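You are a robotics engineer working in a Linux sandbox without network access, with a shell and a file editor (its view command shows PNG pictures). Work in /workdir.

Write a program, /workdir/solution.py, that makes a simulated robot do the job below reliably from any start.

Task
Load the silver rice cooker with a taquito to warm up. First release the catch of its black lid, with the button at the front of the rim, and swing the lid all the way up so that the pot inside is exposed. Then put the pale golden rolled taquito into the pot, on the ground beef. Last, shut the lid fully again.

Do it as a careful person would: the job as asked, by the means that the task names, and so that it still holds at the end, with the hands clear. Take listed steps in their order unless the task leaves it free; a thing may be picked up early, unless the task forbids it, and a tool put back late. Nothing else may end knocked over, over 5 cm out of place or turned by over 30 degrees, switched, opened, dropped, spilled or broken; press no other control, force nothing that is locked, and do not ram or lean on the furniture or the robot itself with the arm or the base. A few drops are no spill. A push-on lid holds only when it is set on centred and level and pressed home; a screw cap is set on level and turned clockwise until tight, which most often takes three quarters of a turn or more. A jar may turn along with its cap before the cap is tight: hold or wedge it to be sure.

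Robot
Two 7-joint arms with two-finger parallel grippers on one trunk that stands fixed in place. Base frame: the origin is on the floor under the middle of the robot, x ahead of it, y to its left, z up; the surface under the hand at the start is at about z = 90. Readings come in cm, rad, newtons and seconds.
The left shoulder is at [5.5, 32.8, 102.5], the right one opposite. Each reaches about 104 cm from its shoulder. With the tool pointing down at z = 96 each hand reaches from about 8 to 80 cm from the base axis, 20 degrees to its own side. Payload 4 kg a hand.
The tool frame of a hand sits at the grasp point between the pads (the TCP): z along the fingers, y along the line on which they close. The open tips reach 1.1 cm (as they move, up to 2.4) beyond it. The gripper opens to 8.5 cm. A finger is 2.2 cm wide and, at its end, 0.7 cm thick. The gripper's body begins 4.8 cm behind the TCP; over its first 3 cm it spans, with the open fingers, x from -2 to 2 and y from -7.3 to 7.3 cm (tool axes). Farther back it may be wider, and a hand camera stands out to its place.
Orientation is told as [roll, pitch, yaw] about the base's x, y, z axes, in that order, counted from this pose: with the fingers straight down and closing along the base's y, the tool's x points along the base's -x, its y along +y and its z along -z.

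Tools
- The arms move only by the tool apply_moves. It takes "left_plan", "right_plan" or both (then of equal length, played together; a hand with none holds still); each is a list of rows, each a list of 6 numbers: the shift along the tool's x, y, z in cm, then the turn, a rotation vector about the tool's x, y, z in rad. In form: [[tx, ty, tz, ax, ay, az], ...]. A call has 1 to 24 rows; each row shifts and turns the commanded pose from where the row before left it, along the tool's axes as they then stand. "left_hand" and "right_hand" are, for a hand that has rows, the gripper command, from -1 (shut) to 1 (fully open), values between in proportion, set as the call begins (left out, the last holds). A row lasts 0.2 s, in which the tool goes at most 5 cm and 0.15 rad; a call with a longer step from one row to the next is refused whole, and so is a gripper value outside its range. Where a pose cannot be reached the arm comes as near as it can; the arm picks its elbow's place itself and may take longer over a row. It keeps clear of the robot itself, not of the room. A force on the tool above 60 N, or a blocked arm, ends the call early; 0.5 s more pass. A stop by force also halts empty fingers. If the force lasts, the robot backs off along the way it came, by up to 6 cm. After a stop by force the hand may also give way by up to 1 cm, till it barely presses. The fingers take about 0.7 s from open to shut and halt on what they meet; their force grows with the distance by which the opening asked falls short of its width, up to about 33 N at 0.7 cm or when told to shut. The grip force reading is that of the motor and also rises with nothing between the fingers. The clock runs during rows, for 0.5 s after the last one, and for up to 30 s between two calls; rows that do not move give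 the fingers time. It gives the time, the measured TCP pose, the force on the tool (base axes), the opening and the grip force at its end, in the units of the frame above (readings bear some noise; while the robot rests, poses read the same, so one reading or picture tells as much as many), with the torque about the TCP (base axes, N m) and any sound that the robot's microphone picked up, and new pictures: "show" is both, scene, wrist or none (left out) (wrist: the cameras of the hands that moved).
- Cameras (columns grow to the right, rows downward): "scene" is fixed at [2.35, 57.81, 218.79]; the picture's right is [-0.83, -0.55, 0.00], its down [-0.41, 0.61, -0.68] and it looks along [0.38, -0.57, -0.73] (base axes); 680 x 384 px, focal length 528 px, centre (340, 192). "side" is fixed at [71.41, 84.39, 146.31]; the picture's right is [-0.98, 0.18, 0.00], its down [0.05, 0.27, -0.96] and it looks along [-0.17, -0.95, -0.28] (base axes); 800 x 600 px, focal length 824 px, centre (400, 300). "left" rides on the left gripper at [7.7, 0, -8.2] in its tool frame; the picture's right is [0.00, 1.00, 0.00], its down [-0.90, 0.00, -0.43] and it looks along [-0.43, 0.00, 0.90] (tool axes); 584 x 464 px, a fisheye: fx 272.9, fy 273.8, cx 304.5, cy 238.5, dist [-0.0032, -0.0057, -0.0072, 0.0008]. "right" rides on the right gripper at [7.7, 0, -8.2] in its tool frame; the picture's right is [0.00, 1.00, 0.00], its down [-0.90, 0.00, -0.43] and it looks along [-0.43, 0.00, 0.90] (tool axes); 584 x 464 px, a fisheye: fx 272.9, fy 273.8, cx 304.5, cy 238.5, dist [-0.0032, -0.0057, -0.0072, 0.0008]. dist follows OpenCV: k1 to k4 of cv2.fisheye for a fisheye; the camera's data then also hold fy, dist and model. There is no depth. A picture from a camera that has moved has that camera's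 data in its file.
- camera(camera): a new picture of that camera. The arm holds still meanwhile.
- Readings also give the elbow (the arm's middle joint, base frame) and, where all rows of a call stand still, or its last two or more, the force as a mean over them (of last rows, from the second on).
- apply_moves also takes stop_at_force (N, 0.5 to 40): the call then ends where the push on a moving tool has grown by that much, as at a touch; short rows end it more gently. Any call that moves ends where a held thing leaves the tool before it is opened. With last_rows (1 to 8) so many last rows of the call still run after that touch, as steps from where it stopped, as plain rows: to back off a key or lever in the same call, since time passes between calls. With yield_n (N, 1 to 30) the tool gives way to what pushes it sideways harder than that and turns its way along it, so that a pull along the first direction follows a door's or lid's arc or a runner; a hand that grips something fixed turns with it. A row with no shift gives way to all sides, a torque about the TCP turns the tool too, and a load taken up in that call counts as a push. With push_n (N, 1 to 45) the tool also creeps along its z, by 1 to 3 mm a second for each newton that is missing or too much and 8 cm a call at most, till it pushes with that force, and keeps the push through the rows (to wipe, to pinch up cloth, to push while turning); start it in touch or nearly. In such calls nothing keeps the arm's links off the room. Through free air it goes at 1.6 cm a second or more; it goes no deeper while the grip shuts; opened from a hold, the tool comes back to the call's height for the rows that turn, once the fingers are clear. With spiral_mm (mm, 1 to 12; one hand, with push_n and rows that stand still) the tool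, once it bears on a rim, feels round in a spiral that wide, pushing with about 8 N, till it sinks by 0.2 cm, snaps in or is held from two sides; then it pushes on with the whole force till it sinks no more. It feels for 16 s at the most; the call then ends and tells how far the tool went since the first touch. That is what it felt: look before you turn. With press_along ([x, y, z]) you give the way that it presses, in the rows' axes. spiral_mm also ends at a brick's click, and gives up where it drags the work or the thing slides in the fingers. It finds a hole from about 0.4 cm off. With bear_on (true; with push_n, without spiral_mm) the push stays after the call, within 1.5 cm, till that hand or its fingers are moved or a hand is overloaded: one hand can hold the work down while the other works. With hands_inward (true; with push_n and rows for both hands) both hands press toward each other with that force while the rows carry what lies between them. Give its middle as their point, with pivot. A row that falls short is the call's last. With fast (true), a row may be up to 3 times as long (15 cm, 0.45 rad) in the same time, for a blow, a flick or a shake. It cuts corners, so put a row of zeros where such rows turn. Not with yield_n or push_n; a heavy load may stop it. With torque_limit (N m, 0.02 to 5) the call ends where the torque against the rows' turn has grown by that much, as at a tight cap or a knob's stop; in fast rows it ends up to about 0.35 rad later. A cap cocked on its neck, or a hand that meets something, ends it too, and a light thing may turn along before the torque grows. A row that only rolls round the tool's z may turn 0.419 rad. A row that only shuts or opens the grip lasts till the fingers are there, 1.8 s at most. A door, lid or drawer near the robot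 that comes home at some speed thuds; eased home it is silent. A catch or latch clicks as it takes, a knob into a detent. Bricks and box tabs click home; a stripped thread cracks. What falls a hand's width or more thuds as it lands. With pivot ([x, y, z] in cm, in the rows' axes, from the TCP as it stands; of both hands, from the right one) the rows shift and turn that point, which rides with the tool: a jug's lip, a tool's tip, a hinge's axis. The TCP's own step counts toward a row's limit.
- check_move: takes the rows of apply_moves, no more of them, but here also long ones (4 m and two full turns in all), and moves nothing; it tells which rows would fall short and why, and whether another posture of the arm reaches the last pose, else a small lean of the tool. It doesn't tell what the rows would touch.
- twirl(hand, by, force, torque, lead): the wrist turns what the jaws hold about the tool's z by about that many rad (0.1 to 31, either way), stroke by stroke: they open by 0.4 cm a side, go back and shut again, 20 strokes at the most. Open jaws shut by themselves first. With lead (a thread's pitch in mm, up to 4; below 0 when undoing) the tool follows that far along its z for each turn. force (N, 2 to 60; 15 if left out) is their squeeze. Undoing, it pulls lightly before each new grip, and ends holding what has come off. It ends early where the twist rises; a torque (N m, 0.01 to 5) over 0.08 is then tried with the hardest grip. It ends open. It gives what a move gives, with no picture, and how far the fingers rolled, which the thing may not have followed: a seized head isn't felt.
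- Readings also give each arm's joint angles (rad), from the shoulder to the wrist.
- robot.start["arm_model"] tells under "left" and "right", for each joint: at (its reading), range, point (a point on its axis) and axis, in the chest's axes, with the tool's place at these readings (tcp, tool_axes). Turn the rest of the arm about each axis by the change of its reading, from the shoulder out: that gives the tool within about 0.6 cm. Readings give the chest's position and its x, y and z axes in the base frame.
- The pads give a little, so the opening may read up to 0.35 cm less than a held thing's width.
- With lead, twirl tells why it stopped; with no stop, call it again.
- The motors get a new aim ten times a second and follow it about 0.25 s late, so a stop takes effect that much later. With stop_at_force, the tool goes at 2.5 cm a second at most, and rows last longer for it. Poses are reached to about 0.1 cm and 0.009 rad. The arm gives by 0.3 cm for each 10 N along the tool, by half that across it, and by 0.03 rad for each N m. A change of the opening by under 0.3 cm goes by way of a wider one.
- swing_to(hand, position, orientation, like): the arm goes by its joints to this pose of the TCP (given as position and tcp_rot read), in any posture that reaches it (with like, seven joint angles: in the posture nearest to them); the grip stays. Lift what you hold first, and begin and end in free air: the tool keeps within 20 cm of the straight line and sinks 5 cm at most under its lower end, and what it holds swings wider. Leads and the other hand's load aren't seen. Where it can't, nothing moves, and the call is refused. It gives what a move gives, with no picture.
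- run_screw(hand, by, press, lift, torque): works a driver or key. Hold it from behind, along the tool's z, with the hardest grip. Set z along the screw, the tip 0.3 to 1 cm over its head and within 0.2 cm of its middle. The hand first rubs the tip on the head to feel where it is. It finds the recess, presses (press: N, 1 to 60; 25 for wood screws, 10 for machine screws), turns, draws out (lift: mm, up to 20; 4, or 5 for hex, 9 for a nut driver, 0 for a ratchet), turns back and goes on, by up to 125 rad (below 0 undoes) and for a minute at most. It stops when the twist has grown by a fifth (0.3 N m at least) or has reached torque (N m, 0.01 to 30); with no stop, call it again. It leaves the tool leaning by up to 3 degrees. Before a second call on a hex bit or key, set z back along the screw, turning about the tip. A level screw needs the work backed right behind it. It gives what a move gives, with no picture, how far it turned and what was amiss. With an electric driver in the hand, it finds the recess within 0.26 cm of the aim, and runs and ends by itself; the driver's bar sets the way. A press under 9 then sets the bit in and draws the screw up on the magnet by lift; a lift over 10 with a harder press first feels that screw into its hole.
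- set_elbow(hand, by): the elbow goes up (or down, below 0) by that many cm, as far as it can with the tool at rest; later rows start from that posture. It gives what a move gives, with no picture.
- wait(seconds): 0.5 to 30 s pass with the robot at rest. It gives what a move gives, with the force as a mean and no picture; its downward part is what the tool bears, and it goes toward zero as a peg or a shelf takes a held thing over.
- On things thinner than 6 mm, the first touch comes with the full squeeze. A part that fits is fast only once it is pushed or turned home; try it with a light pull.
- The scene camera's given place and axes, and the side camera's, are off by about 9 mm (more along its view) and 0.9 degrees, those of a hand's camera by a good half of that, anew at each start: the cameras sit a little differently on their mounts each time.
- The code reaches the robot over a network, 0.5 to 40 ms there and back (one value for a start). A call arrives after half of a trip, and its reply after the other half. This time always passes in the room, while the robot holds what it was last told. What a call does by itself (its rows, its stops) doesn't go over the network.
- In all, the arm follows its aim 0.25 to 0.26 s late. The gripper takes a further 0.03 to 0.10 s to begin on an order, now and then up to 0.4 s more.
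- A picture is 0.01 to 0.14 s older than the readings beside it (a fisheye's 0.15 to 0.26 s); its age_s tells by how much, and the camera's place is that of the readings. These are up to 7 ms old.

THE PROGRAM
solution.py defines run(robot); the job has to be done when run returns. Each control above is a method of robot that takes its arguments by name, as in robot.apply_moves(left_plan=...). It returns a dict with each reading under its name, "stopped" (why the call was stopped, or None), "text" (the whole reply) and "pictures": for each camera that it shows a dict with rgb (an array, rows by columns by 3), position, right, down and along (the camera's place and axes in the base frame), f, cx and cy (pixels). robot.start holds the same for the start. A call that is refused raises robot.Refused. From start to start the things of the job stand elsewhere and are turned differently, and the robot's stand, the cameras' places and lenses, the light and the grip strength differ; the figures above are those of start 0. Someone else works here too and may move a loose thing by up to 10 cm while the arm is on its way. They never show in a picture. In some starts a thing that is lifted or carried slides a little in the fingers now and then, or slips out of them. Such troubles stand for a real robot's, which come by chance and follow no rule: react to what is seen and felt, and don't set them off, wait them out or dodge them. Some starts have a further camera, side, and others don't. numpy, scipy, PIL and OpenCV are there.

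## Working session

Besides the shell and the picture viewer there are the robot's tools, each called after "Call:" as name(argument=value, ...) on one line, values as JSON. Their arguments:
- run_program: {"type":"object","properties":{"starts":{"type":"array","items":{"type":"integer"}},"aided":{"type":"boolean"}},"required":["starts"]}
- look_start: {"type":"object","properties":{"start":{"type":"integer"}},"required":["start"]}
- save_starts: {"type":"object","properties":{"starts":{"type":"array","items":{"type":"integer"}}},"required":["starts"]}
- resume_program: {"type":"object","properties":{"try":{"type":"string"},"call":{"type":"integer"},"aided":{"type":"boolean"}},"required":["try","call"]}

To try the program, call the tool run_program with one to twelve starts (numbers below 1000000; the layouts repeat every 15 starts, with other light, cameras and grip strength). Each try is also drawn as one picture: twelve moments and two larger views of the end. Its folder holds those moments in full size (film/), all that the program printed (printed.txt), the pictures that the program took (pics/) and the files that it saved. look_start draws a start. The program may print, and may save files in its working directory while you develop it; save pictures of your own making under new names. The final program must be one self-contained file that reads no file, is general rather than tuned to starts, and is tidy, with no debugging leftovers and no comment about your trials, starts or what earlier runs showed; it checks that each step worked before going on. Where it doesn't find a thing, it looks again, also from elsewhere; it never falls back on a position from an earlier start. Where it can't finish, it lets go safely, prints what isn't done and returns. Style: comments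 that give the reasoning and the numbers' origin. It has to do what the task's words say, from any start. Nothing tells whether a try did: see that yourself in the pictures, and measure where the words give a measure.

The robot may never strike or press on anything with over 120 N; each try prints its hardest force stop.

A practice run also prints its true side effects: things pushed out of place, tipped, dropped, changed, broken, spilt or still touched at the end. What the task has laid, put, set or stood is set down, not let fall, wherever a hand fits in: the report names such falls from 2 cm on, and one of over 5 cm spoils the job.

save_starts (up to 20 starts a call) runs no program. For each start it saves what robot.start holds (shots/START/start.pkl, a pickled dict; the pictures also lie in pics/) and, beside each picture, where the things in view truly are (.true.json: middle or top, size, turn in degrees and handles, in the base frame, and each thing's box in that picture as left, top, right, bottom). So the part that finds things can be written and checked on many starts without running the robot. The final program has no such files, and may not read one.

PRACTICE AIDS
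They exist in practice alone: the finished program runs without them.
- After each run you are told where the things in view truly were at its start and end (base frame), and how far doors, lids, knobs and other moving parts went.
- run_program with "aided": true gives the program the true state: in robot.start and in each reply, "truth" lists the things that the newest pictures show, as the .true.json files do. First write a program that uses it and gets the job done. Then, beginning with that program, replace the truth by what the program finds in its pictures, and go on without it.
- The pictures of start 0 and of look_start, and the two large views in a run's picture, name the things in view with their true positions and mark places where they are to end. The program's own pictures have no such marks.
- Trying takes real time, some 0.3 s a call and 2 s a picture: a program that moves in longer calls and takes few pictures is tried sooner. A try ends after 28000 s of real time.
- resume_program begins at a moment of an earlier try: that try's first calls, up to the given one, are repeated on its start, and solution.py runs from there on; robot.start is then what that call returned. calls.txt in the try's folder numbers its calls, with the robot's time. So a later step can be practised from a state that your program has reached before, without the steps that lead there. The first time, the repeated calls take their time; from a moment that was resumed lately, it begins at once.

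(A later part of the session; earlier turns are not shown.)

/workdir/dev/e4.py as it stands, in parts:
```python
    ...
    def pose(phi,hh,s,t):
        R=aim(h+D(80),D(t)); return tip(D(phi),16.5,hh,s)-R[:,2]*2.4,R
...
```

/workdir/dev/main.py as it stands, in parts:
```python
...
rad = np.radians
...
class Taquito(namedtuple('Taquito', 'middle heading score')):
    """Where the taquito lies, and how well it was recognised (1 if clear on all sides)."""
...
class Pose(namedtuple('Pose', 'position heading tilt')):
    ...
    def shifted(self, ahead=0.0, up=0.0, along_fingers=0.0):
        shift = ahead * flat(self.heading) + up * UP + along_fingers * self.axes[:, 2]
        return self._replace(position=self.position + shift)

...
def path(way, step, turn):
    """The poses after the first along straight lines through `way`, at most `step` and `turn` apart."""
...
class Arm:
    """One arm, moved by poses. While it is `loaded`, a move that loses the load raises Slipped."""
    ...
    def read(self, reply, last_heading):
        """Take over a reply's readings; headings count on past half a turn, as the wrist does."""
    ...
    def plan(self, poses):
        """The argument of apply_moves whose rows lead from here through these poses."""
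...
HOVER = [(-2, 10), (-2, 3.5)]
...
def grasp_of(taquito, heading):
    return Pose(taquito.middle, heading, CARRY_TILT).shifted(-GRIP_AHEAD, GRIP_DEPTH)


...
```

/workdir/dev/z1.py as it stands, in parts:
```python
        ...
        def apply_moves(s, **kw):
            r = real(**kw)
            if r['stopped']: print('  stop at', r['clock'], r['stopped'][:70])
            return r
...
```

```bash
cd /workdir; sed -n 1,420p dev/main.py
```

```text
"""Load the rice cooker with the taquito: open the lid, lay the taquito on the beef, shut the lid.

The left hand looks, presses the button and carries the taquito; the right hand shuts the lid
while the left camera watches. Lengths are in cm, angles in rad, places in the base frame.
"""
from collections import namedtuple
from contextlib import suppress
from functools import cached_property
from itertools import combinations, product

import cv2
import numpy as np
from scipy.ndimage import map_coordinates
from scipy.optimize import least_squares
from scipy.spatial.transform import Rotation

rad = np.radians
UP = np.array([0.0, 0.0, 1.0])
COUNTER_Z = 90.0                        # given with the robot

# The cooker's shape, measured from pictures. Pairs are (distance from its axis, height).
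WALL_FOOT = (10.55, COUNTER_Z + 1.2)    # lower edge of the silver wall
WALL_TOP = (10.9, COUNTER_Z + 12.9)     # where the black rim covers the wall
BUTTON = (11.55, COUNTER_Z + 12.8)      # middle of the release button's face
HINGE = (10.8, COUNTER_Z + 15.7)        # opposite the button
BUTTON_HALF = (2.05, 1.15)              # half its width and height
RIM_Z = COUNTER_Z + 16.3
BEEF_Z = COUNTER_Z + 12.6               # the top of its lumps
POT_RADIUS = 8.7
LID_RADIUS = 10.9                       # also the way from the hinge to the lid's middle
LID_THICKNESS = 4.4
PLATE_RADIUS = 9.35                     # the light plate and seal inside the black lid
LID_UP = rad(91)                        # the hinge's stop

TAQUITO_HALF = 5.8                      # it is a roll 11.6 long and 1.9 thick
TAQUITO_RADIUS = 0.95


class Failed(Exception):
    """A step can't be finished."""


class Slipped(Exception):
    """The taquito is no longer in the fingers."""


def flat(heading):
    """The level unit vector(s) with this heading."""
    return np.stack([np.cos(heading), np.sin(heading), np.zeros_like(heading, float)], -1)


def bearing(vector):
    return np.arctan2(vector[..., 1], vector[..., 0])


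def wrap(angle, period=2 * np.pi):
    return (angle + period / 2) % period - period / 2


def ramp(value, zero, one):
    """A soft threshold: 0 at `zero`, 1 at `one`."""
    return np.clip((value - zero) / (one - zero), 0, 1)


def around(middle, reach, step):
    return middle + np.arange(-reach, reach + step / 2, step)


def best_of(score, *ranges):
    """The point of the grid spanned by the ranges that scores highest, and its score."""
    grid = [g.ravel() for g in np.meshgrid(*ranges)]
    scores = score(*grid)
    k = np.argmax(scores)
    return [g[k] for g in grid], scores[k]


def patch(middle, heading, along, across):
    """A level grid of points about `middle`, with these offsets along and across the heading."""
    along, across = (g.reshape(-1, 1) for g in np.meshgrid(along, across))
    return (middle[..., None, :] + along * flat(heading)[..., None, :]
            + across * flat(heading + np.pi / 2)[..., None, :])


# ------------------------------------------------------------------------------------ seeing

class View:
    """A fisheye picture of the hand camera.

    `mount` corrects the camera's given pose (shift and turn, in its own axes). Colours are taken
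    relative to that of the green `counter`, which cancels the camera's cast and brightness.
    `fingers` holds the corners of a box round each fingertip.
    """

    def __init__(self, picture, mount, counter=None, fingers=()):
        self.picture, self.counter, self.fingers = picture, counter, fingers
        axes = np.column_stack([picture['right'], picture['down'], picture['along']])
        self.eye = np.asarray(picture['position']) + axes @ mount[:3]
        self.axes = axes @ Rotation.from_rotvec(mount[3:]).as_matrix()
        self.focal = np.array([picture['f'], picture['fy']])
        self.centre = np.array([picture['cx'], picture['cy']])

    def stretch(self, angle):
        """OpenCV's fisheye model: the radius in the picture over the angle off the axis."""
        return np.polyval([*self.picture['dist'][::-1], 1], angle ** 2)

    def pixels(self, points):
        local = (points - self.eye) @ self.axes
        off = np.maximum(np.hypot(local[..., 0], local[..., 1]), 1e-9)
        angle = np.minimum(np.arctan2(off, local[..., 2]), np.pi / 2)
        scale = angle * self.stretch(angle) / off
        return self.centre + self.focal * local[..., :2] * scale[..., None]

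    def on_counter(self, pixels):
        """Where the rays of these pixels meet the counter's plane."""
        xy = (pixels - self.centre) / self.focal
        angle = radius = np.maximum(np.hypot(*xy.T), 1e-9)
        for _ in range(6):
            angle = radius / self.stretch(angle)
        rays = np.column_stack([xy * (np.sin(angle) / radius)[:, None], np.cos(angle)]) @ self.axes.T
        return self.eye + rays * ((COUNTER_Z - self.eye[2]) / rays[:, 2:])

    def sample(self, image, points):
        """The image's values where these points appear (0 outside the picture)."""
        pixels = self.pixels(points)
        return map_coordinates(image, [pixels[..., 1], pixels[..., 0]], order=1)

    @cached_property
    def colour(self):
        """Logs of red over green, of blue over green and of green; all are 0 on the counter.

        Measured (red, blue): the counter 0 +- 0.05 in each; grey things 0.1, 0.15; the taquito
        0.2 to 0.45, -0.1 to -0.45; the beef 0.6, -0.6. The 5 calms the grain in dark places.
        """
        r, g, b = np.log((self.picture['rgb'] + 5.0) / (self.counter + 5)).transpose(2, 0, 1)
        return r - g, b - g, g

    @cached_property
    def golden(self):
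        """How much each pixel looks like the taquito: warmer than the counter, paler than the beef.

        Strong light bleaches it to white. Then it is at the top of the camera's range, or at least
        outshines the counter round it, whose specks vary by a quarter. The light grey finger pads
        pass for that too, and are blanked.
        """
        red, _, light = self.colour
        warm = ramp(red, 0.06, 0.12) * ramp(light + red, -0.7, -0.35)
        reds = np.ascontiguousarray(self.picture['rgb'][..., 0])
        # The window is over three times as wide as the roll gets in the picture.
        surround = np.maximum(cv2.medianBlur(reds, 151), self.counter[0])
        bleached = np.maximum(ramp(reds, 235.0, 250.0), ramp(reds / surround, 1.25, 1.4))
        golden = np.maximum(warm, bleached) * ramp(red, 0.58, 0.48)
        for corners in self.fingers:
            cv2.fillConvexPoly(golden, cv2.convexHull(np.int32(self.pixels(corners))), 0)
        return golden

    def lighter(self, these, those):
        """How much lighter these points look than those (-1 to 1), as a mean over the last axis."""
        light = self.colour[2]
        return np.tanh(self.sample(light, these) - self.sample(light, those)).mean(-1)


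def fit_mount(pictures):
    """The error of the hand camera's given pose, or None if the pictures don't tell it.

    A speck of the marbled counter must land on the same spot of the counter's plane from every
    picture. Pictures from different headings and heights fix all six numbers.
    """
    sift, specks, pairs = cv2.SIFT_create(1500, contrastThreshold=0.01), [], []
    for picture in pictures:
        keys, looks = sift.detectAndCompute(np.ascontiguousarray(picture['rgb'][..., 1]), None)
        if len(keys) >= 50:
            pixels = np.array([key.pt for key in keys])
            specks.append((picture, pixels, looks, View(picture, np.zeros(6)).on_counter(pixels)))
    for (one, pixels1, looks1, spots1), (two, pixels2, looks2, spots2) in combinations(specks, 2):
        # The given pose is good enough to rule out partners more than 6 cm away.
        near = (np.linalg.norm(spots1[:, None] - spots2, axis=2) < 6).astype(np.uint8)
        clear = [m[0] for m in cv2.BFMatcher().knnMatch(looks1, looks2, 2, mask=near)
                 if len(m) == 2 and m[0].distance < 0.6 * m[1].distance]
        if len(clear) >= 30:
            pairs.append((one, pixels1[[m.queryIdx for m in clear]],
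                          two, pixels2[[m.trainIdx for m in clear]]))
    if len(pairs) < 3:
        return None

    def misses(mount):
        return np.concatenate([View(one, mount).on_counter(a) - View(two, mount).on_counter(b)
                               for one, a, two, b in pairs])[:, :2].ravel()

    mount = np.zeros(6)
    for loss in ('soft_l1', 'cauchy'):  # specks on things above the counter are outliers
        mount = least_squares(misses, mount, loss=loss, f_scale=0.1, x_scale='jac').x
    # A pixel covers about 0.15 cm of the counter, and a right fit misses by less than that.
    return mount if np.median(abs(misses(mount))) < 0.1 else None


class Cooker(namedtuple('Cooker', 'x y heading')):
    """The cooker's axis, and the heading from its button to its hinge."""

    def point(self, back, z, right=0.0):
        """A point `back` behind the axis (toward the hinge) and `right` beside it, at height z."""
        return (np.array([self.x, self.y, 0.0]) + np.multiply.outer(z, UP)
                + np.multiply.outer(back, flat(self.heading))
                + np.multiply.outer(right, flat(self.heading - np.pi / 2)))

    def lid_point(self, angle, along, above=0.0, right=0.0):
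        """A point of the lid at this opening angle: `along` from the hinge, `above` its underside."""
        cos, sin = np.cos(angle), np.sin(angle)
        return self.point(HINGE[0] - along * cos + above * sin, HINGE[1] + along * sin + above * cos, right)

    def distance(self, points):
        """How far these points lie from the axis."""
        return np.hypot(points[..., 0] - self.x, points[..., 1] - self.y)

    def touches(self, points):
        """Whether any of these points is within 0.7 cm of the cooker's wall or of its raised lid."""
        distance, z = self.distance(points), points[..., 2]
        back = (points - self.point(0, 0)) @ flat(self.heading)
        wall = (z < RIM_Z + 0.7) & (distance > POT_RADIUS - 0.7) & (distance < BUTTON[0] + 0.7)
        lid = (back > HINGE[0] - 0.7) & (distance < 2 * LID_RADIUS) & (z < HINGE[1] + 2 * LID_RADIUS + 0.7)
        return (wall | lid).any()


def find_cooker(view):
    """The cooker in this view, lid open or shut, or None."""
    red, blue, light = view.colour
    silver = ramp(red + blue, 0.05, 0.13) * ramp(abs(red - blue), 0.4, 0.3) * ramp(light, -0.8, -0.5)
    black = ramp(light + np.maximum(red, 0), -0.2, -0.6)

    def arc(x, y, edge, rise):
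        """Points `rise` above an edge of a cooker at (x, y), on the side that faces the camera."""
        middle = np.stack([x, y, np.full_like(x, edge[1] + rise)], -1)
        facing = bearing(view.eye - middle)[:, None] + rad(np.linspace(-50, 50, 21))
        return middle[:, None] + edge[0] * flat(facing)

    def bands(x, y):
        """A black rim over a silver wall that ends above the counter."""
        return np.prod([view.sample(image, arc(x, y, edge, rise)) for image, edge, rise in (
            (black, WALL_TOP, 1.3), (silver, WALL_TOP, -1.5),
            (silver, WALL_FOOT, 2), (1 - silver, WALL_FOOT, -2.5))], 0).mean(-1)

    def edges(x, y):
        """The wall is lighter than what lies just over its top and just under its foot."""
        return sum(view.lighter(arc(x, y, edge, inward * gap), arc(x, y, edge, -inward * gap))
                   for edge, inward in ((WALL_TOP, -1), (WALL_FOOT, 1)) for gap in (0.15, 0.35))

    # The first grid covers the counter as far as the arms reach.
    (x, y), likeness = best_of(bands, np.arange(35.0, 100.0), np.arange(-45.0, 50.0))
    (x, y), _ = best_of(edges, around(x, 2.5, 0.2), around(y, 2.5, 0.2))
    (x, y), _ = best_of(edges, around(x, 0.3, 0.05), around(y, 0.3, 0.05))

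    def notch(headings):
        """The button's lower half is a black notch in the wall; the weakest of its edges counts."""
        def face(across, z):
            return patch(np.array([x, y, z]), headings, -BUTTON[0], across)
        half, foot = BUTTON_HALF[0], BUTTON[1] - BUTTON_HALF[1]
        gaps, across = np.array([0.15, 0.3, 0.45]), [-1.2, 0, 1.2]
        sides = [view.lighter(face(s * (half + gaps), foot + 0.5), face(s * (half - gaps), foot + 0.5))
                 for s in (-1, 1)]
        return np.min([*sides, view.lighter(face(across, foot - 0.6), face(across, foot + 0.6))], 0)

    away = bearing(np.array([x, y, 0]) - view.eye)
    (heading,), contrast = best_of(notch, around(away, rad(60), rad(0.2)))
    # Black on silver is a contrast of about 0.8, and most of the arc should show the bands.
    return Cooker(x, y, heading) if likeness > 0.3 and contrast > 0.5 else None


def lid_angle(view, cooker):
    """How far the lid stands open, by the outline of its light inner plate; None if that is hidden."""
    turn = rad(np.arange(0, 360, 6))

    def outline(angles):
        def circle(radius):
            along, right = LID_RADIUS + radius * np.cos(turn), radius * np.sin(turn)
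            return cooker.lid_point(angles[:, None], along, 0.3, right)
        return np.mean([view.lighter(circle(PLATE_RADIUS - gap), circle(PLATE_RADIUS + gap))
                        for gap in (0.25, 0.5, 0.75)], 0)

    (angle,), contrast = best_of(outline, rad(np.arange(30, 105, 0.5)))
    return angle if contrast > 0.3 else None


def pot_in_sight(view, cooker):
    """The share of the pot's mouth in which its warm colours show rather than the black lid."""
    offsets = around(0, POT_RADIUS, 0.2)
    mouth = patch(cooker.point(0, RIM_Z), 0.0, offsets, offsets)
    red, blue, light = view.colour
    warm = ramp(red - blue, 0.35, 0.5) * ramp(light + red, -1.0, -0.7)
    return view.sample(warm, mouth[cooker.distance(mouth) < POT_RADIUS]).mean()


class Taquito(namedtuple('Taquito', 'middle heading score')):
    """Where the taquito lies, and how well it was recognised (1 if clear on all sides)."""

    @property
    def on_beef(self):
        return self.middle[2] > BEEF_Z

    @property
    def ends(self):
        return patch(self.middle, self.heading, [-TAQUITO_HALF, TAQUITO_HALF], 0)

    def lies_like(self, other):
        """Whether two sightings differ so little that one plan for the grasp serves both."""
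        return (np.linalg.norm(self.middle - other.middle) < 2.5
                and abs(wrap(self.heading - other.heading, np.pi)) < rad(12))


def find_taquito(view, cooker, near, reach):
    """The taquito within `reach` of `near` and at that height (on the counter or the beef), or None.

    It is a golden bar of the right size with bare counter, or darker beef, all round it.
    """
    red, blue, light = view.colour
    spots = patch(np.asarray(near, float), 0.0, around(0, reach, 0.6), around(0, reach, 0.6))
    if near[2] > BEEF_Z:
        golden, bright = view.golden * ramp(light, -0.6, -0.1), light
        ground = 1 - golden
        spots = spots[cooker.distance(spots) < POT_RADIUS]
    else:
        golden, bright = view.golden, light + red
        ground = ramp(np.hypot(red, 0.6 * blue), 0.15, 0.09) * ramp(light, -1.5, -1.1) * (1 - golden)
        # Leave out what the cooker hides: its wall mirrors the room in light stripes.
        sight = spots + np.linspace(0, 0.5, 20)[:, None, None] * (view.eye - spots)
        spots = spots[~((cooker.distance(sight) < WALL_TOP[0]) & (sight[..., 2] < RIM_Z)).any(0)]
    spots = spots[view.sample(golden, spots) > 0.5]
    if not len(spots):
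        return None

    def likeness(k, headings):
        def share(image, along, across):
            return view.sample(image, patch(spots[k], headings, along, across)).mean(-1)
        # Seen at a slant, the roll's outline is up to 1.3 cm larger than the roll. A side or an
        # end that touches something else only halves the score.
        spine, side, end = np.linspace(-5.2, 5.2, 11), TAQUITO_RADIUS + 1.4, TAQUITO_HALF + 2
        borders = [share(ground, spine, s * side) for s in (-1, 1)]
        borders += [share(ground, s * end, [-0.6, 0, 0.6]) for s in (-1, 1)]
        brighter = share(bright, spine, 0) - share(bright, spine, [-side, side])
        return (ramp(share(golden, spine, 0), 0.5, 1) * ramp(brighter, 0.05, 0.2)
                * np.prod(0.5 + 0.5 * np.array(borders), 0))

    (k, heading), score = best_of(likeness, np.arange(len(spots)), rad(np.arange(0, 180, 6)))
    if score < 0.43:
        return None
    middle = spots[k]
    for _ in range(3):                  # settle on the centroid and long axis of the golden patch
        points = patch(middle, heading, around(0, TAQUITO_HALF + 1.5, 0.1), around(0, 1.8, 0.1))
        weights = view.sample(golden, points) ** 2
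        middle = weights @ points / weights.sum()
        spread, axes = np.linalg.eigh(np.cov(points[:, :2].T, aweights=weights))
        heading = bearing(axes[:, 1])
    width, length = np.sqrt(12 * spread)    # the variance of a bar is its size squared over 12
    shortest = 9 if near[2] > BEEF_Z else 10.5      # one that leans on the rim looks shorter
    return Taquito(middle, heading, score) if width < 3.2 and length > shortest else None


def front_end(view, middle, heading):
    """How far ahead of `middle` the held taquito ends, seen against the counter."""
    ahead = np.arange(1.5, 13, 0.1)
    golden = view.sample(view.golden, patch(middle, heading, ahead, 0))
    return ahead[np.argmax(np.cumsum(golden - 0.5))]


# ------------------------------------------------------------------------------------ moving

FINGERS_DOWN = np.diag([-1.0, 1.0, -1.0])   # the tool's axes at orientation [0, 0, 0]
FULL_OPENING = 8.5
TIP = 2.4                                   # the shut fingertips reach this far beyond the TCP
# The hand's outermost points in the tool's axes: fingertips, knuckles, camera, the bracket
# opposite it, and the wrist.
HAND_POINTS = np.array([*product((-1.1, 1.1), (-3.3, 3.3), (TIP,)),
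                        *product((-2, 2), (-6.5, 0, 6.5), (-4.8, -7.8)),
                        *product((9.5,), (-2, 2), (-6.5, -10)),
                        *product((-5.6,), (-3, 3), (-8.3, -12.4)),
                        *product((-6, 6), (-6, 6), (-20, -31))])


class Pose(namedtuple('Pose', 'position heading tilt')):
    """The TCP's place, with the fingers tilted from straight down toward a heading, camera on top."""

    @property
    def axes(self):
        ahead, cos, sin = flat(self.heading), np.cos(self.tilt), np.sin(self.tilt)
        x, z = cos * ahead + sin * UP, sin * ahead - cos * UP
        return np.column_stack([x, np.cross(z, x), z])

    def shifted(self, ahead=0.0, up=0.0, along_fingers=0.0):
        shift = ahead * flat(self.heading) + up * UP + along_fingers * self.axes[:, 2]
        return self._replace(position=self.position + shift)

    def carry(self, points):
        """Points given in the tool's axes, in the base frame."""
        return self.position + np.asarray(points) @ self.axes.T


def path(way, step, turn):
    """The poses after the first along straight lines through `way`, at most `step` and `turn` apart."""
    poses = []
    for a, b in zip(way, way[1:]):
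        rows = max(np.linalg.norm(b.position - a.position) / step,
                   np.hypot(b.heading - a.heading, b.tilt - a.tilt) / turn)
        poses += [Pose(*(u + share * (v - u) for u, v in zip(a, b)))
                  for share in np.linspace(0, 1, int(rows) + 2)[1:]]
    return poses


def insist(robot, control, **arguments):
    """Make a call that may safely be repeated, again if the controller breaks it off."""
    for _ in range(2):
        with suppress(robot.Refused):
            return getattr(robot, control)(**arguments)
    return getattr(robot, control)(**arguments)


class Arm:
    """One arm, moved by poses. While it is `loaded`, a move that loses the load raises Slipped."""

    def __init__(self, robot, side):
        self.robot, self.side = robot, side
        self.loaded = self.heard_thud = False
        self.read(robot.start, 0.0)
```

```bash
cd /workdir; sed -n 420,900p dev/main.py
```

```text
        self.read(robot.start, 0.0)

    def read(self, reply, last_heading):
        """Take over a reply's readings; headings count on past half a turn, as the wrist does."""
        self.heard_thud |= 'thud' in reply.get('text', '')
        self.opening = reply[f'{self.side}_opening']
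        self.axes = Rotation.from_euler('xyz', reply[f'{self.side}_tcp_rot']).as_matrix() @ FINGERS_DOWN
        heading = last_heading + wrap(bearing(self.axes[:, 1]) + np.pi / 2 - last_heading)
        tilt = np.arctan2(self.axes[:, 2] @ flat(heading), -self.axes[2, 2])
        self.pose = Pose(np.array(reply[f'{self.side}_position'], float), heading, tilt)

    def settle(self):
        self.read(insist(self.robot, 'wait', seconds=0.5), self.pose.heading)

    def holds_taquito(self):
        """The pads give, so the opening may read 0.35 cm less than the roll is thick."""
        return -0.45 < self.opening - 2 * TAQUITO_RADIUS < 0.7

    def gap(self, pose):
        """How far the hand is from this pose; a turn counts as it shows 10 cm from the TCP."""
        turn = Rotation.from_matrix(self.axes.T @ pose.axes).magnitude()
        return np.hypot(np.linalg.norm(self.pose.position - pose.position), 10 * turn)

    def plan(self, poses):
        """The argument of apply_moves whose rows lead from here through these poses."""
        position, axes, rows = self.pose.position, self.axes, []
        for pose in poses:
            turn = Rotation.from_matrix(axes.T @ pose.axes).as_rotvec()
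            rows.append(np.concatenate([axes.T @ (pose.position - position), turn]).tolist())
            position, axes = pose.position, pose.axes
        return {f'{self.side}_plan': rows}

    def can_follow(self, way):
        reply = insist(self.robot, 'check_move', **self.plan(path([self.pose, *way], 15, 0.6)))
        return 'every row is in reach' in reply['text']

    def follow(self, *way, step=4.0, opening=None, touch=None):
        """Go through these poses, as near as the arm reaches; True if a `touch` (N) ended it."""
        extras = {} if touch is None else {'stop_at_force': touch}
        if opening is not None:
            extras[f'{self.side}_hand'] = 2 * opening / FULL_OPENING - 1
        for _ in range(10):
            poses = path([self.pose, *way], step, 0.13)     # a row may go 5 cm and 0.15 rad
            try:
                reply = self.robot.apply_moves(**self.plan(poses[:24]), **extras)
                self.read(reply, self.pose.heading)
                stopped, way = reply['stopped'], poses[24:]
                # A loss while the arm rests stops the next move instead, so the opening decides.
                broken_off = 'left the tool' in (stopped or '')
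            except self.robot.Refused:
                broken_off = True
            if broken_off or (stopped and self.loaded):
                self.settle()           # empty fingers need a moment to close on nothing
            if broken_off:              # go on from where the hand has got to
                stopped, way = None, poses[np.argmin([self.gap(pose) for pose in poses[:24]]):]
            if self.loaded and not self.holds_taquito():
                self.loaded = False
                raise Slipped('the taquito slipped out of the fingers')
            if stopped and touch is None:
                raise Failed(f'the {self.side} arm was stopped: {stopped}')
            if stopped or not way:
                return bool(stopped)
        raise Failed(f"the {self.side} arm doesn't get on")

    def go(self, *way, opening=None):
        """Go through these poses and arrive. Small errors add up on the way, so mend what is left."""
        self.follow(*way, opening=opening)
        for _ in range(2):
            if self.gap(way[-1]) > 0.45:
                self.follow(way[-1])
        if self.gap(way[-1]) > 1.2:
            raise Failed(f"the {self.side} hand can't reach {way[-1].position.round()}")

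    def feel(self, *way, touch, step=0.25):
        """Go slowly through these poses till the push grows by `touch` newtons; True if it did."""
        return self.follow(*way, step=step, touch=touch)

    def grip(self, opening):
        """The fingers take 0.7 s and may begin 0.5 s late: five rows and the 0.5 s after them do."""
        self.follow(*[self.pose] * 5, opening=opening)

    def swing(self, pose, like):
        """Go by the joints, into the posture nearest to the joint angles `like`."""
        orientation = Rotation.from_matrix(pose.axes @ FINGERS_DOWN).as_euler('xyz').tolist()
        reply = insist(self.robot, 'swing_to', hand=self.side, position=pose.position.tolist(),
                       orientation=orientation, like=like)
        self.read(reply, pose.heading)
        if reply['stopped']:
            raise Failed(f"the {self.side} arm was stopped: {reply['stopped']}")


# ------------------------------------------------------------------------------------ the job

def lookout(x, y, height, heading, tilt):
    return Pose(np.array([x, y, COUNTER_Z + height], float), rad(heading), rad(tilt))


SHOULDER = np.array([5.5, 32.8, 102.5])     # the left one, given with the robot
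ELBOW_UP = [0, 0, 0, 1.3, 0, 1.84, 0]       # fingers down, every roll joint in mid-range
# Places to look from, near the robot and higher than the shut cooker. Their headings, tilts and
# heights differ, as fit_mount needs. The survey ends facing the back of the counter.
SURVEY = [lookout(42, 18, 24, 20, 20), lookout(42, 10, 24, -80, 20),
          lookout(40, 22, 32, -80, 40), lookout(48, 20, 32, -22, 55)]
# The first of these sees the counter in front of the robot past the fingers; the others fill in.
LOOKOUTS = [lookout(40, 22, 32, -80, 40), lookout(40, 5, 32, -20, 25), lookout(42, 12, 28, 25, 35),
            lookout(46, -12, 28, -40, 30), lookout(34, 24, 34, -40, 50)]

# The taquito lies level along the hand's heading, so it is laid at the tilt it was picked with.
# With less tilt the arm runs out of reach over the pot; with more the hand comes down on the rim.
CARRY_TILT = rad(38)
GRIP_DEPTH = 1.7        # its axis under the TCP when the fingertips just clear what it lies on
GRIP_AHEAD = 0.7        # its middle ahead of the TCP: the middle of the tilted pads at that depth
PICK_OPENING = 5.0      # leaves 1.5 at either side of it
GRIP_OPENING = 1.2      # 0.7 under its thickness gives the full squeeze, and tells if it is gone
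# It can slide down by 0.8 and still be held, so it crosses the rim with 1.2 to spare.
OVER_RIM_Z = RIM_Z + 1.2 + TAQUITO_RADIUS + GRIP_DEPTH
# Stops on the way to a grasp, as (ahead, up). From 2 back the camera sees the roll's near end.
HOVER = [(-2, 10), (-2, 3.5)]
INTO_POT = [(0, 6), (0, 3)]


def grasp_of(taquito, heading):
    return Pose(taquito.middle, heading, CARRY_TILT).shifted(-GRIP_AHEAD, GRIP_DEPTH)


class Job:
    def __init__(self, robot):
        self.robot, self.left, self.right = robot, Arm(robot, 'left'), Arm(robot, 'right')
        self.mount = self.counter = self.cooker = None
        self.picked_at = None           # the hand's pose where it last took the taquito
        self.maybe_in_pot = False       # it has been carried over the rim
        self.laid_unseen = False        # it has been let go in the pot and not seen since

    def picture(self):
        """A fisheye picture is up to 0.26 s old and the arm as late, so let it come to rest first."""
        self.left.settle()
        return insist(self.robot, 'camera', camera='left')['pictures']['left']

    def look(self):
        picture, half = self.picture(), self.left.opening / 2
        boxes = [product((-1.3, 1.3), (s * (half - 0.15), s * (half + 1)), (-3, TIP)) for s in (-1, 1)]
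        return View(picture, self.mount, self.counter, [self.left.pose.carry(list(b)) for b in boxes])

    def look_from(self, pose):
        self.left.follow(pose, opening=FULL_OPENING)
        return self.look()

    def survey(self):
        """Bring both arms into a known posture, calibrate the left camera and find the cooker."""
        self.right.swing(lookout(36.3, -32.9, 32, 0, 0), ELBOW_UP)
        self.left.swing(lookout(36.3, 32.9, 32, 0, 0), ELBOW_UP)
        pictures = []
        for pose in SURVEY + LOOKOUTS:
            self.left.follow(pose, opening=FULL_OPENING)
            pictures.append(self.picture())
            if len(pictures) >= len(SURVEY):
                self.mount = fit_mount(pictures)
                if self.mount is not None:
                    break
        else:
            raise Failed("the hand camera can't be calibrated on the counter")
        # The counter fills most of the middle of these pictures, above the fingers.
        self.counter = np.median([picture['rgb'][120:260, 200:400] for picture in pictures], (0, 1, 2))
        self.seek_cooker()

    def seek_cooker(self):
        for pose in SURVEY[-1:] + LOOKOUTS:
            cooker = find_cooker(self.look_from(pose))
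            if cooker:
                self.cooker = cooker
                return
        raise Failed('the rice cooker is not to be seen')

    def face_cooker(self):
        """Look at the cooker and its whole lid from the front, and refresh its place.

        25 cm from the axis the fingers are well clear of the lid; farther back the arm is cramped.
        """
        for _ in range(3):
            before = self.cooker
            view = self.look_from(Pose(before.point(-25, RIM_Z + 8), before.heading, rad(76)))
            seen = find_cooker(view)
            if not seen:
                self.seek_cooker()
                continue
            self.cooker = seen
            if before.distance(seen.point(0, 0)) < 3:
                return view
        raise Failed("the rice cooker can't be made out from the front")

    # ---- opening

    def open_lid(self):
        self.face_cooker()
        # The button gives at about 3 N; from about 25 N on the cooker would tip.
        for force in (7, 10, 13):
            self.press_button(force)
            view = self.face_cooker()
            if pot_in_sight(view, self.cooker) > 0.2:       # half of it or more shows when open
                break
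        else:
            raise Failed("the lid doesn't come open")
        angle = lid_angle(view, self.cooker) or rad(45)
        if angle < LID_UP - rad(7):                         # the angle is seen to within 4 degrees
            self.raise_lid(angle)

    def press_button(self, force):
        """Press with the shut fingertips; the lid's spring then swings it up."""
        # At this tilt the hand clears the counter, and the tips' upper edge, 1 cm up, leads.
        on_it = Pose(self.cooker.point(-BUTTON[0], BUTTON[1] - 1), self.cooker.heading, rad(70))
        on_it = on_it.shifted(along_fingers=-TIP)
        self.left.go(on_it.shifted(ahead=-2), opening=0)
        self.left.feel(on_it.shifted(ahead=1), touch=force, step=0.3)
        self.left.go(on_it.shifted(ahead=-6))

    def raise_lid(self, angle):
        """Push a lid that has stuck on its way up to the hinge's stop, near its edge and lightly."""
        way = [Pose(self.cooker.lid_point(a, 2 * LID_RADIUS - 3), self.cooker.heading, rad(85))
               .shifted(along_fingers=-TIP) for a in np.linspace(angle - rad(12), LID_UP + rad(2), 8)]
        self.left.go(way[0].shifted(ahead=-10), way[0], opening=0)
        self.left.feel(*way[1:], touch=4, step=0.5)
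        short = self.left.gap(way[-1])
        self.left.go(self.left.pose.shifted(ahead=-12))
        if short > 2.5:
            raise Failed("the lid doesn't go all the way up")

    # ---- loading

    def load(self):
        """Go on till the taquito is seen lying in the pot, clear of the rim."""
        for attempt in range(8):
            taquito = self.look_in_pot() if self.maybe_in_pot else None
            if taquito is None:
                if self.laid_unseen:    # held till it was let go in the pot, it can be nowhere else
                    return
                taquito = self.seek_on_counter(attempt)
            self.maybe_in_pot, self.laid_unseen = taquito.on_beef, False
            # From the slanting view, an end that is propped on the pot's wall seems to be at
            # the wall or up to 0.7 beyond it, and so does one that lies flat against it.
            beyond_wall = self.cooker.distance(taquito.ends).max() - POT_RADIUS
            if taquito.on_beef and beyond_wall < -0.4:
                return
            grasp = self.plan_grasp(taquito)
            if grasp is None:
                if taquito.on_beef and beyond_wall < 0.7:
                    return              # the lid will tell whether it is in the way
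                raise Failed('the taquito lies where the hand cannot take it')
            try:
                if taquito.on_beef:
                    self.move_to_middle(grasp)
                elif self.pick_up(taquito, grasp):
                    self.lay(self.carry_to_pot())
            except Slipped as trouble:
                print(f'Looking for it again: {trouble}.')
                self.left.follow(self.left.pose.shifted(up=max(0, OVER_RIM_Z - self.left.pose.position[2])))
        raise Failed("the taquito couldn't be laid in the pot")

    def look_in_pot(self):
        """The taquito on the beef, or None. The camera looks in past fingers that stay over the rim."""
        cooker = self.cooker
        for back, right, turn, tilt in ((-10, 0, 0, 45), (-12, 4, 20, 50), (-12, -4, -20, 50)):
            pose = Pose(cooker.point(back, RIM_Z + 7, right), cooker.heading + rad(turn), rad(tilt))
            middle = cooker.point(0, BEEF_Z + TAQUITO_RADIUS)
            taquito = find_taquito(self.look_from(pose), cooker, middle, POT_RADIUS)
            if taquito:
                return taquito
        return None

    def seek_on_counter(self, attempt):
        """The first clear sighting, or else the best; each attempt begins at another lookout."""
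        sightings = []
        for k in range(len(LOOKOUTS)):
            view = self.look_from(LOOKOUTS[(attempt + k) % len(LOOKOUTS)])
            # 45 cm round this spot is all the counter that the arm reaches.
            taquito = find_taquito(view, self.cooker, (55, 0, COUNTER_Z + TAQUITO_RADIUS), 45)
            if taquito and taquito.score > 0.8:
                return taquito
            sightings += [taquito] if taquito else []
        if not sightings:
            raise Failed('the taquito is not to be seen')
        return max(sightings, key=lambda seen: seen.score)

    def plan_grasp(self, taquito):
        """A grasp that the arm reaches and that keeps the hand off the cooker, or None.

        The hand points along the taquito, best away from the shoulder. If need be it stands askew
        by up to 20 degrees: the closing fingers then turn the taquito into line.
        """
        # In the pot the hand has to come from the front, between the cooker's neighbours.
        best = self.cooker.heading if taquito.on_beef else bearing(taquito.middle - SHOULDER)
        most = rad(35) if taquito.on_beef else np.pi
        options = [(wrap(taquito.heading - best, np.pi) + flip + askew, askew)
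                   for flip in (0, -np.pi, np.pi) for askew in rad([0, -10, 10, -20, 20])]
        for turn, _ in sorted(options, key=lambda option: abs(option[0]) + 4 * abs(option[1])):
            grasp = grasp_of(taquito, best + turn)
            way = [grasp.shifted(*offset) for offset in (INTO_POT if taquito.on_beef else HOVER)] + [grasp]
            swept = np.array([pose.carry(HAND_POINTS) for pose in path([self.left.pose, *way], 1, 0.1)])
            if abs(turn) <= most and not self.cooker.touches(swept) and self.left.can_follow(way):
                return grasp
        return None

    def take_hold(self):
        """Shut the fingers; if they haven't got the taquito, open them, lift them and give False."""
        self.left.grip(GRIP_OPENING)
        if self.left.holds_taquito():
            self.left.loaded, self.picked_at = True, self.left.pose
        else:
            self.left.grip(PICK_OPENING)
            self.left.follow(self.left.pose.shifted(up=8))
        return self.left.loaded

    def pick_up(self, taquito, grasp):
        """Take the taquito up from the counter; False if it was missed."""
        left, grasp = self.left, self.hover(taquito, grasp)
        if grasp is None:
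            left.follow(left.pose.shifted(up=6))
            return False
        # Feel for the counter, so that the pads reach as far under the roll's middle as they can.
        left.go(grasp.shifted(up=1.2))
        left.feel(grasp.shifted(up=-1.2), touch=3, step=0.2)
        if left.pose.position[2] > grasp.position[2] + 0.7:     # a finger stands on something
            left.follow(left.pose.shifted(up=8))
            return False
        left.go(left.pose.shifted(up=0.3))                      # the tips come forward as they close
        if not self.take_hold():
            return False
        # Within 25 cm of the cooker's axis the way on might cross its rim.
        near_cooker = self.cooker.distance(left.pose.position) < 25
        left.follow(left.pose.shifted(up=OVER_RIM_Z - left.pose.position[2] if near_cooker else 6))
        return True

    def hover(self, taquito, grasp):
        """Look twice on the way down, as someone may move it; the mended grasp, or None if it is off."""
        for offset in HOVER:
            self.left.follow(grasp.shifted(*offset), opening=PICK_OPENING)
            seen = find_taquito(self.look(), self.cooker, taquito.middle, 4)
            if not (seen and seen.lies_like(taquito)):
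                return None
            grasp = grasp_of(seen, grasp.heading + wrap(seen.heading - taquito.heading, np.pi))
            taquito = seen
        return grasp if self.left.can_follow([grasp]) else None

    def move_to_middle(self, grasp):
        """Take a taquito that has slipped onto the pot's wall or rim, and lay it anew.

        The fingers stop short of the beef, or where the palm meets the roll's raised end.
        """
        self.left.go(*[grasp.shifted(*offset) for offset in INTO_POT], opening=PICK_OPENING)
        self.left.feel(grasp.shifted(up=0.5), touch=3)
        if self.take_hold():
            self.left.follow(self.left.pose.shifted(up=1.5))
            self.lay(GRIP_AHEAD)

    def carry_to_pot(self):
        """Carry the taquito over the rim; how far its middle is ahead of the TCP."""
        for _ in range(3):
            # Stop 28 cm short of the axis and 30 degrees to the right of the front. There the
            # taquito shows against bare counter, with the cooker beside it.
            before = self.cooker
            self.left.go(Pose(before.point(-24, OVER_RIM_Z, 14), before.heading, CARRY_TILT))
            view, held = self.look(), self.left.pose.shifted(up=-GRIP_DEPTH)
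            ahead = front_end(view, held.position, held.heading) - TAQUITO_HALF
            # It has 2.9 cm to spare at either end in the pot. One that has swung in the fingers
            # also seems longer or shorter.
            if abs(ahead - GRIP_AHEAD) > 1.5:
                self.put_back()
                raise Slipped('the taquito sat badly in the fingers')
            seen = find_cooker(view) or before
            moved = before.distance(seen.point(0, 0))
            if moved > 0.8:             # else keep what was seen from the front, which is finer
                self.cooker = seen
            if moved < 3:
                break
        # Come down as soon as the near end has passed the rim: high over the pot the reach ends.
        self.maybe_in_pot = True
        self.left.go(Pose(self.cooker.point(-ahead - 1.8, OVER_RIM_Z), self.cooker.heading, CARRY_TILT))
        return ahead

    def lay(self, ahead):
        """Set the taquito down in the middle of the pot and draw out the way the hand came.

        The beef is loose, and a roll that is pressed into it goes on sinking. So the fingers open
        when its underside is 0.5 over the lumps, or at a touch before that.
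        """
        z = BEEF_Z + 0.5 + TAQUITO_RADIUS + GRIP_DEPTH
        down = Pose(self.cooker.point(-ahead, z), self.cooker.heading, CARRY_TILT)
        self.left.go(down.shifted(up=1.5))
        for _ in range(2):              # so light a touch may be noise, if it comes at once
            self.left.feel(down, touch=1.5, step=0.2)
            if self.left.pose.position[2] < z + 0.8:
                break
        self.let_go()
        self.laid_unseen = True
        self.left.follow(down.shifted(-1.3, 5))

    def let_go(self):
        self.left.loaded = False
        self.left.grip(3.6)             # 0.8 cm a side frees it

    def put_back(self):
        """Set the taquito down where it was taken."""
        above = self.picked_at.shifted(up=self.left.pose.position[2] - self.picked_at.position[2])
        self.left.go(above, self.picked_at.shifted(up=3))
        self.left.feel(self.picked_at.shifted(up=-0.2), touch=3, step=0.2)
        self.let_go()
        self.left.follow(self.picked_at.shifted(up=8))

    # ---- shutting

    def shut_lid(self):
        self.face_cooker()              # this also takes the left hand out of the lid's way
        self.right.grip(0)
        # The catch takes at under 8 N. If it hasn't, the spring opens the lid again.
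        for force in (8, 12, 16):
            self.swing_lid_down(force)
            view = self.face_cooker()
            # A slit of 9 degrees would show 2 to 3 % of the pot.
            if lid_angle(view, self.cooker) is None and pot_in_sight(view, self.cooker) < 0.008:
                return
        raise Failed("the lid doesn't stay shut")

    def tips_at(self, angle, above, beside=5.5):
        """The pose that has the right hand's shut fingertips at the lid, coming from the right.

        16.5 from the hinge and 5.5 beside the middle is on the dome, clear of the handle. Nearly
        level fingers pass under the wall cupboard; they tilt down as the lid comes down.
        """
        point = self.cooker.lid_point(angle, 16.5, above, beside)
        pose = Pose(point, self.cooker.heading + rad(80), rad(60) + 0.3 * angle)
        return pose.shifted(along_fingers=-TIP)

    def swing_lid_down(self, force):
        """Reach behind the lid, lead it down and press it home."""
        right, behind = self.right, LID_THICKNESS + 3     # the fingers' links stand out by 1.6
        # These joint angles keep the elbow in front of the trunk, away from the wall.
        right.swing(self.tips_at(LID_UP, -10, 14), like=[0.4, 0.5, 0.7, 1.8, -2.1, 1.3, 2.1])
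        self.face_cooker()
        right.go(self.tips_at(LID_UP, -10, 14), self.tips_at(LID_UP, behind, 13))
        if not right.feel(self.tips_at(LID_UP, behind), touch=6, step=2):
            # One even sweep at 15 cm a second: the beef settles for as long as the cooker is jogged.
            right.follow(*[self.tips_at(rad(a), LID_THICKNESS) for a in range(85, 0, -10)])
            # The last 5 degrees are 1.5 cm, and the arm and the seal give by as much again.
            right.feel(right.pose.shifted(up=-3.5), touch=force, step=0.33)
        right.follow(right.pose.shifted(up=3), right.pose.shifted(up=5, along_fingers=-14))

    def give_up(self):
        """Leave the taquito on something and draw both hands back the way their fingers point."""
        for step in (self.put_down, lambda: self.draw_back(self.left), lambda: self.draw_back(self.right)):
            try:
                step()
            except (Failed, Slipped, self.robot.Refused) as trouble:
                print(f'While letting go: {trouble}.')

    def put_down(self):
        if self.left.loaded and self.cooker.distance(self.left.pose.position) < POT_RADIUS:
            self.lay(GRIP_AHEAD)
        elif self.left.loaded:
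            self.put_back()

    @staticmethod
    def draw_back(arm):
        arm.feel(arm.pose.shifted(along_fingers=-8), touch=10, step=2)


def run(robot):
    job = Job(robot)
    steps = [('find the rice cooker', job.survey), ('open the lid', job.open_lid),
             ('lay the taquito on the beef', job.load), ('shut the lid', job.shut_lid)]
    for k, (_, step) in enumerate(steps):
        try:
            step()
        except (Failed, robot.Refused) as trouble:
            job.give_up()
            print(f"Gave up: {trouble}. Not done: {', '.join(name for name, _ in steps[k:])}.")
            return
    if job.laid_unseen or job.right.heard_thud:
        sign = "it wasn't seen there" if job.laid_unseen else 'there was a thud as the lid came down'
        print(f'The taquito was laid in the pot and the lid is shut, but {sign}: '
              'it may have sunk under the beef.')
    else:
        print('Done: the taquito was laid on the beef and the lid is shut.')
```

```bash
cd /workdir; cat dev/drift.py; echo ------; cat dev/drift2.py; echo ------; cat dev/z2.py; echo -----; cat dev/build.sh; echo -----; cat dev/wrap.py; echo ----; cat runs/034_start81215/calls.txt | cut -c1-160
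```

```text
import sys; sys.path.insert(0,'/workdir/dev')
import numpy as np, main
from main import *
from kin import fk, M
def step(q,pose):
    q=np.array(q,float)
    for _ in range(12):
        P,Q,pts,ax=fk('left',q)
        e=np.r_[(pose.position-P)/100,Rotation.from_matrix(pose.axes@Q.T).as_rotvec()]
        if np.linalg.norm(e)<2e-4: break
        J=np.vstack([np.cross(ax,(P-pts)/100).T,ax.T])
        dq=J.T@np.linalg.solve(J@J.T+1e-5*np.eye(6),e)
        q+=dq*min(1,0.15/abs(dq).max())
    return q
if __name__=='__main__':
    q=[-0.15,-0.002,0.124,1.536,-0.7,1.662,1.618]
    g=grasp_of(Taquito(np.array([39.7,5.4,90.95]),rad(17),1),rad(17))
    for p in path([LOOKOUTS[0],g.shifted(*HOVER[0])],4,0.13):
        q=step(q,p); print(q.round(2),fk('left',q)[2][3].round(1))
    print(np.array(M['left']['range']).round(2).tolist())
------
import sys; sys.path.insert(0,'/workdir/dev')
import numpy as np
from main import *
from kin import fk, M, ik
from drift import step
from multiprocessing import Pool
LO,HI=np.array(M['left']['range']).T
def top(q,pose):
    q=np.array(q)
    for _ in range(80):
        P,Q,pts,ax=fk('left',q)
        J=np.vstack([np.cross(ax,(P-pts)/100).T,ax.T]); n=np.linalg.svd(J)[2][-1]
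        c=[step(q+s*0.05*n,pose) for s in(1,-1)]; z=[fk('left',x)[2][3][2] if (x>LO).all() and (x<HI).all() else 0 for x in c]
        if max(z)<pts[3][2]+0.005: break
        q=c[int(np.argmax(z))]
    return q
class Sim:
    def __init__(s,q,pose,mode): s.q,s.pose,s.mode=np.array(q),pose,mode; s.worst=(99,'',None); s.lim=(9,''); s.n=0; s.tag=''
    def elbow(s): return fk('left',s.q)[2][3]
    def follow(s,*way):
        for p in path([s.pose,*way],4,0.13):
            s.q=step(s.q,p); e=s.elbow(); d=np.hypot(e[0]+15,e[1])
            if d<s.worst[0]: s.worst=(d,s.tag,e.round())
            m=min((s.q-LO).min(),(HI-s.q).min())
            if m<s.lim[0]: s.lim=(m,s.tag+str(int(np.argmin(np.minimum(s.q-LO,HI-s.q)))))
        s.pose=way[-1]
    def travel(s,pose):
        if not s.mode: return s.follow(pose)
        for p in path([s.pose,pose],*s.mode[:2]):
            s.follow(p); e=s.elbow()
            if e[0]<s.mode[2] and e[1]<s.mode[3]: s.q=top(s.q,p); s.n+=1
COOK=[(77.6,1.7),(72.6,6.7),(82.6,6.7),(72.6,11.7)]
def prefix(c,mode):
    p0=lookout(36.3,32.9,32,0,0); q,_=ik('left',p0.position,p0.axes,ELBOW_UP); s=Sim(q,p0,mode); s.tag='survey'
    for p in SURVEY: s.follow(p)
    face=Pose(c.point(-25,RIM_Z+8),c.heading,rad(76)); s.tag='face'; s.travel(face)
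    s.tag='button'; s.follow(Pose(c.point(-BUTTON[0],BUTTON[1]-1),c.heading,rad(70)).shifted(along_fingers=-TIP)); s.travel(face)
    return s,face
def one(a):
    seed,mode=a; rng=np.random.default_rng(seed); c=Cooker(*COOK[seed%4],rad(-34.5))
    while True:
        m=np.array([rng.uniform(c.x-48,c.x-18),rng.uniform(c.y-30,c.y+14),90.95])
        if c.distance(m)>24: break
    h=rng.uniform(0,np.pi); s,face=prefix(c,mode)
    best=bearing(m-SHOULDER); g=grasp_of(Taquito(m,h,1),best+wrap(h-best,np.pi))
    s.tag='look'; s.travel(LOOKOUTS[0])
    for k in range(1,1+seed//4%3):      # approaches that are broken off
        s.tag='hover'; s.travel(g.shifted(*HOVER[0])); s.follow(g.shifted(*HOVER[1]),g.shifted(-2,9.5)); s.tag='look'; s.travel(LOOKOUTS[k])
    s.tag='hover'; s.travel(g.shifted(*HOVER[0])); s.tag='down'; s.follow(g.shifted(*HOVER[1]),g,g.shifted(up=6))
    s.tag='carry'; s.follow(Pose(c.point(-24,OVER_RIM_Z,14),c.heading,CARRY_TILT))
    s.tag='pot'; s.follow(Pose(c.point(-2.5,OVER_RIM_Z),c.heading,CARRY_TILT)); e=s.elbow()
    s.tag='face2'; s.follow(Pose(c.point(-17,RIM_Z+10),c.heading,rad(50))); s.travel(face)
    return s.worst,s.lim,s.n,m[:2].round(),round(np.degrees(g.heading)),e
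if __name__=='__main__':
    from collections import Counter
    for mode in eval(sys.argv[1]):
        with Pool() as P: R=P.map(one,[(k,mode) for k in range(int(sys.argv[2]))])
        d=np.array([r[0][0] for r in R]); print(mode,'clearance pct',np.percentile(d,[0,5,25,50]).round(1),'<14:',(d<14).sum(),'<20:',(d<20).sum(),'of',len(d),'raises',np.mean([r[2] for r in R]).round(1),'limit hits',Counter(r[1][1] for r in R if r[1][0]<0), 'pot elbow y',np.percentile([r[5][1] for r in R],[0,50,100]).round())
        for r in sorted(R,key=lambda r:r[0][0])[:3]: print('    ',round(r[0][0],1),r[0][1:],r[3],r[4])
------


def run(robot):
    def show(tag, r):
        print(tag, r['clock'], 'tcp', r['left_position'], 'elbow', r['left_elbow'], 'q', r['left_joint angles'], r.get('stopped'))
    left = Arm(robot, 'left')
    r = robot.wait(seconds=0.5); show('start', r); left.read(r, 0.0)
    import pickle; pickle.dump(robot.start.get('arm_model'), open('model.pkl', 'wb'))
    t = Taquito(np.array([39.7, 5.4, 90.95]), rad(17), 1)
    g = grasp_of(t, rad(17))
    way = [g.shifted(*o) for o in HOVER] + [g]
    print(robot.check_move(**left.plan(path([left.pose, *way], 15, 0.6)))['text'][:600])
    print(robot.check_move(**left.plan(path([left.pose, way[0]], 4, 0.13)))['text'][:600])
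    for p in path([left.pose, way[0]], 4, 0.13):
        r = robot.apply_moves(**left.plan([p])); left.read(r, left.pose.heading); show(' ', r)
        if r['stopped']: break
-----
#!/bin/bash
cd /workdir
{ cat dev/main.py; cat dev/wrap.py; [ -n "$1" ] && cat "$1"; true; } > solution.py
python3 -m py_compile solution.py
-----


# ===== development wrapper (not part of the final program) =====
import time as _tm, pickle as _pk, traceback as _tb
_WALL=[];_PRE=[];_LOG=[];_DUMP=[];_J=[]
def _log(*a): _LOG.append(' '.join(str(np.round(x,2)) if isinstance(x,(float,np.ndarray)) else str(x) for x in a))
class _Spy:
    def __init__(s,r): s._r=r; s.start=r.start; s.Refused=r.Refused; s.truth=None
    def __getattr__(s,k):
        f=getattr(s._r,k)
        def g(**kw):
            if _PRE: _PRE[0](s._r,k,kw)
            t0=_tm.time()
            try: r=f(**kw)
            except s.Refused as e: _log('REFUSED',k,e,'wall',round(_tm.time()-t0)); raise
            if 'clock' in r: _WALL.append((k[0],r['clock'],round(_tm.time()-t0,1)))
            if k=='camera':
                L=_J[0].left; _DUMP.append(dict(tag=str(len(_DUMP)),pic=r['pictures']['left'],truth=r.get('truth'),p=L.pose.position,R=L.axes,opening=L.opening))
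                t=[x for x in r.get('truth') or [] if x['name']=='taquito']
                _log('pic',len(_DUMP)-1,L.pose.position,np.degrees(L.pose.heading),*([t[0]['centre'],t[0]['yaw'],'tilt',t[0]['tilt']] if t else []))
            elif k=='check_move': _log('check',r['text'][:300].replace('\n',' | '))
            else:
                ex=[l for l in r['text'].split('\n') if not l.startswith(('left','right','chest','clock'))]
                sd='right' if 'right_plan' in kw else 'left'
                if ex or r['stopped']: _log('  ',k,r['clock'],r[sd+'_position'],r[sd+'_wrist_force'],r[sd+'_opening'],(r['stopped'] or '')[:70],[e for e in ex if 'stopped' not in e])
            return r
        return g
def _trace(name):
    f=globals()[name]
    def g(*a,**k):
        r=f(*a,**k); _log(' ',name,*(r if isinstance(r,tuple) else [r])); return r
    globals()[name]=g
for _n in('fit_mount','find_cooker','lid_angle','pot_in_sight','find_taquito','front_end'): _trace(_n)
_init=Job.__init__
def _i(s,r): _init(s,r); _J[:]=[s]
Job.__init__=_i
_run=run
def run(robot):
    try: _run(_Spy(robot))
    finally:
        open('wall.txt','w').write(repr(_WALL)); open('log.txt','w').write('\n'.join(_LOG)+'\n'); _pk.dump(dict(views=_DUMP,mount=_J[0].mount,counter=_J[0].counter),open('dump.pkl','wb'))
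----
1 8.4 s swing_to
2 16.6 s swing_to
3 18.3 s apply_moves
4 19.3 s wait
5 19.3 s camera
6 22.7 s apply_moves
7 23.7 s wait
8 23.7 s camera
9 25.0 s apply_moves
10 26.0 s wait
11 26.0 s camera
12 28.4 s apply_moves
13 29.4 s wait
14 29.4 s camera
15 31.3 s apply_moves
16 32.3 s wait
17 32.3 s camera
18 34.8 s apply_moves
19 35.8 s wait
20 35.9 s camera
21 37.3 s apply_moves
22 39.6 s apply_moves
23 40.6 s apply_moves
24 41.9 s apply_moves
25 42.9 s wait
26 42.9 s camera
27 45.4 s apply_moves
28 46.4 s wait
29 46.4 s camera
30 47.4 s check_move
31 52.2 s apply_moves
32 56.0 s apply_moves
33 59.2 s apply_moves
```

```bash
cd /workdir; cat > dev/z5.py <<'EOF'


def run(robot):
    def show(tag, r):
        print(tag, r['clock'], 'tcp', r['left_position'], r['left_tcp_rot'], 'elbow', r['left_elbow'], 'q', r['left_joint angles'], r.get('stopped'))
    def elbow(by):
        try:
            r = robot.set_elbow(hand='left', by=by); left.read(r, left.pose.heading); show('  set_elbow %s' % by, r)
            print('     ', [l for l in r['text'].split('\n') if not l.startswith(('left', 'right', 'chest', 'clock'))])
        except robot.Refused as e:
            print('  refused', by, e)
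    left = Arm(robot, 'left')
    r = robot.wait(seconds=0.5); show('start', r); left.read(r, 0.0)
    t = Taquito(np.array([39.7, 5.4, 90.95]), rad(17), 1)
    g = grasp_of(t, rad(17))
    way = [g.shifted(*o) for o in HOVER] + [g]
    elbow(100); elbow(30); elbow(10)
    for p in path([left.pose, way[0]], 12, 0.4):
        r = robot.apply_moves(**left.plan(path([left.pose, p], 4, 0.13))); left.read(r, left.pose.heading); show(' ', r)
        if r['stopped']: break
        e = r['left_elbow']
        if e[0] < 8 and e[1] < 30: elbow(30)
    for p in way[1:2]:
        r = robot.apply_moves(**left.plan(path([left.pose, p], 4, 0.13))); left.read(r, left.pose.heading); show(' ', r)
EOF
cat dev/main.py dev/z5.py > solution.py
```

```text
(no output)
```

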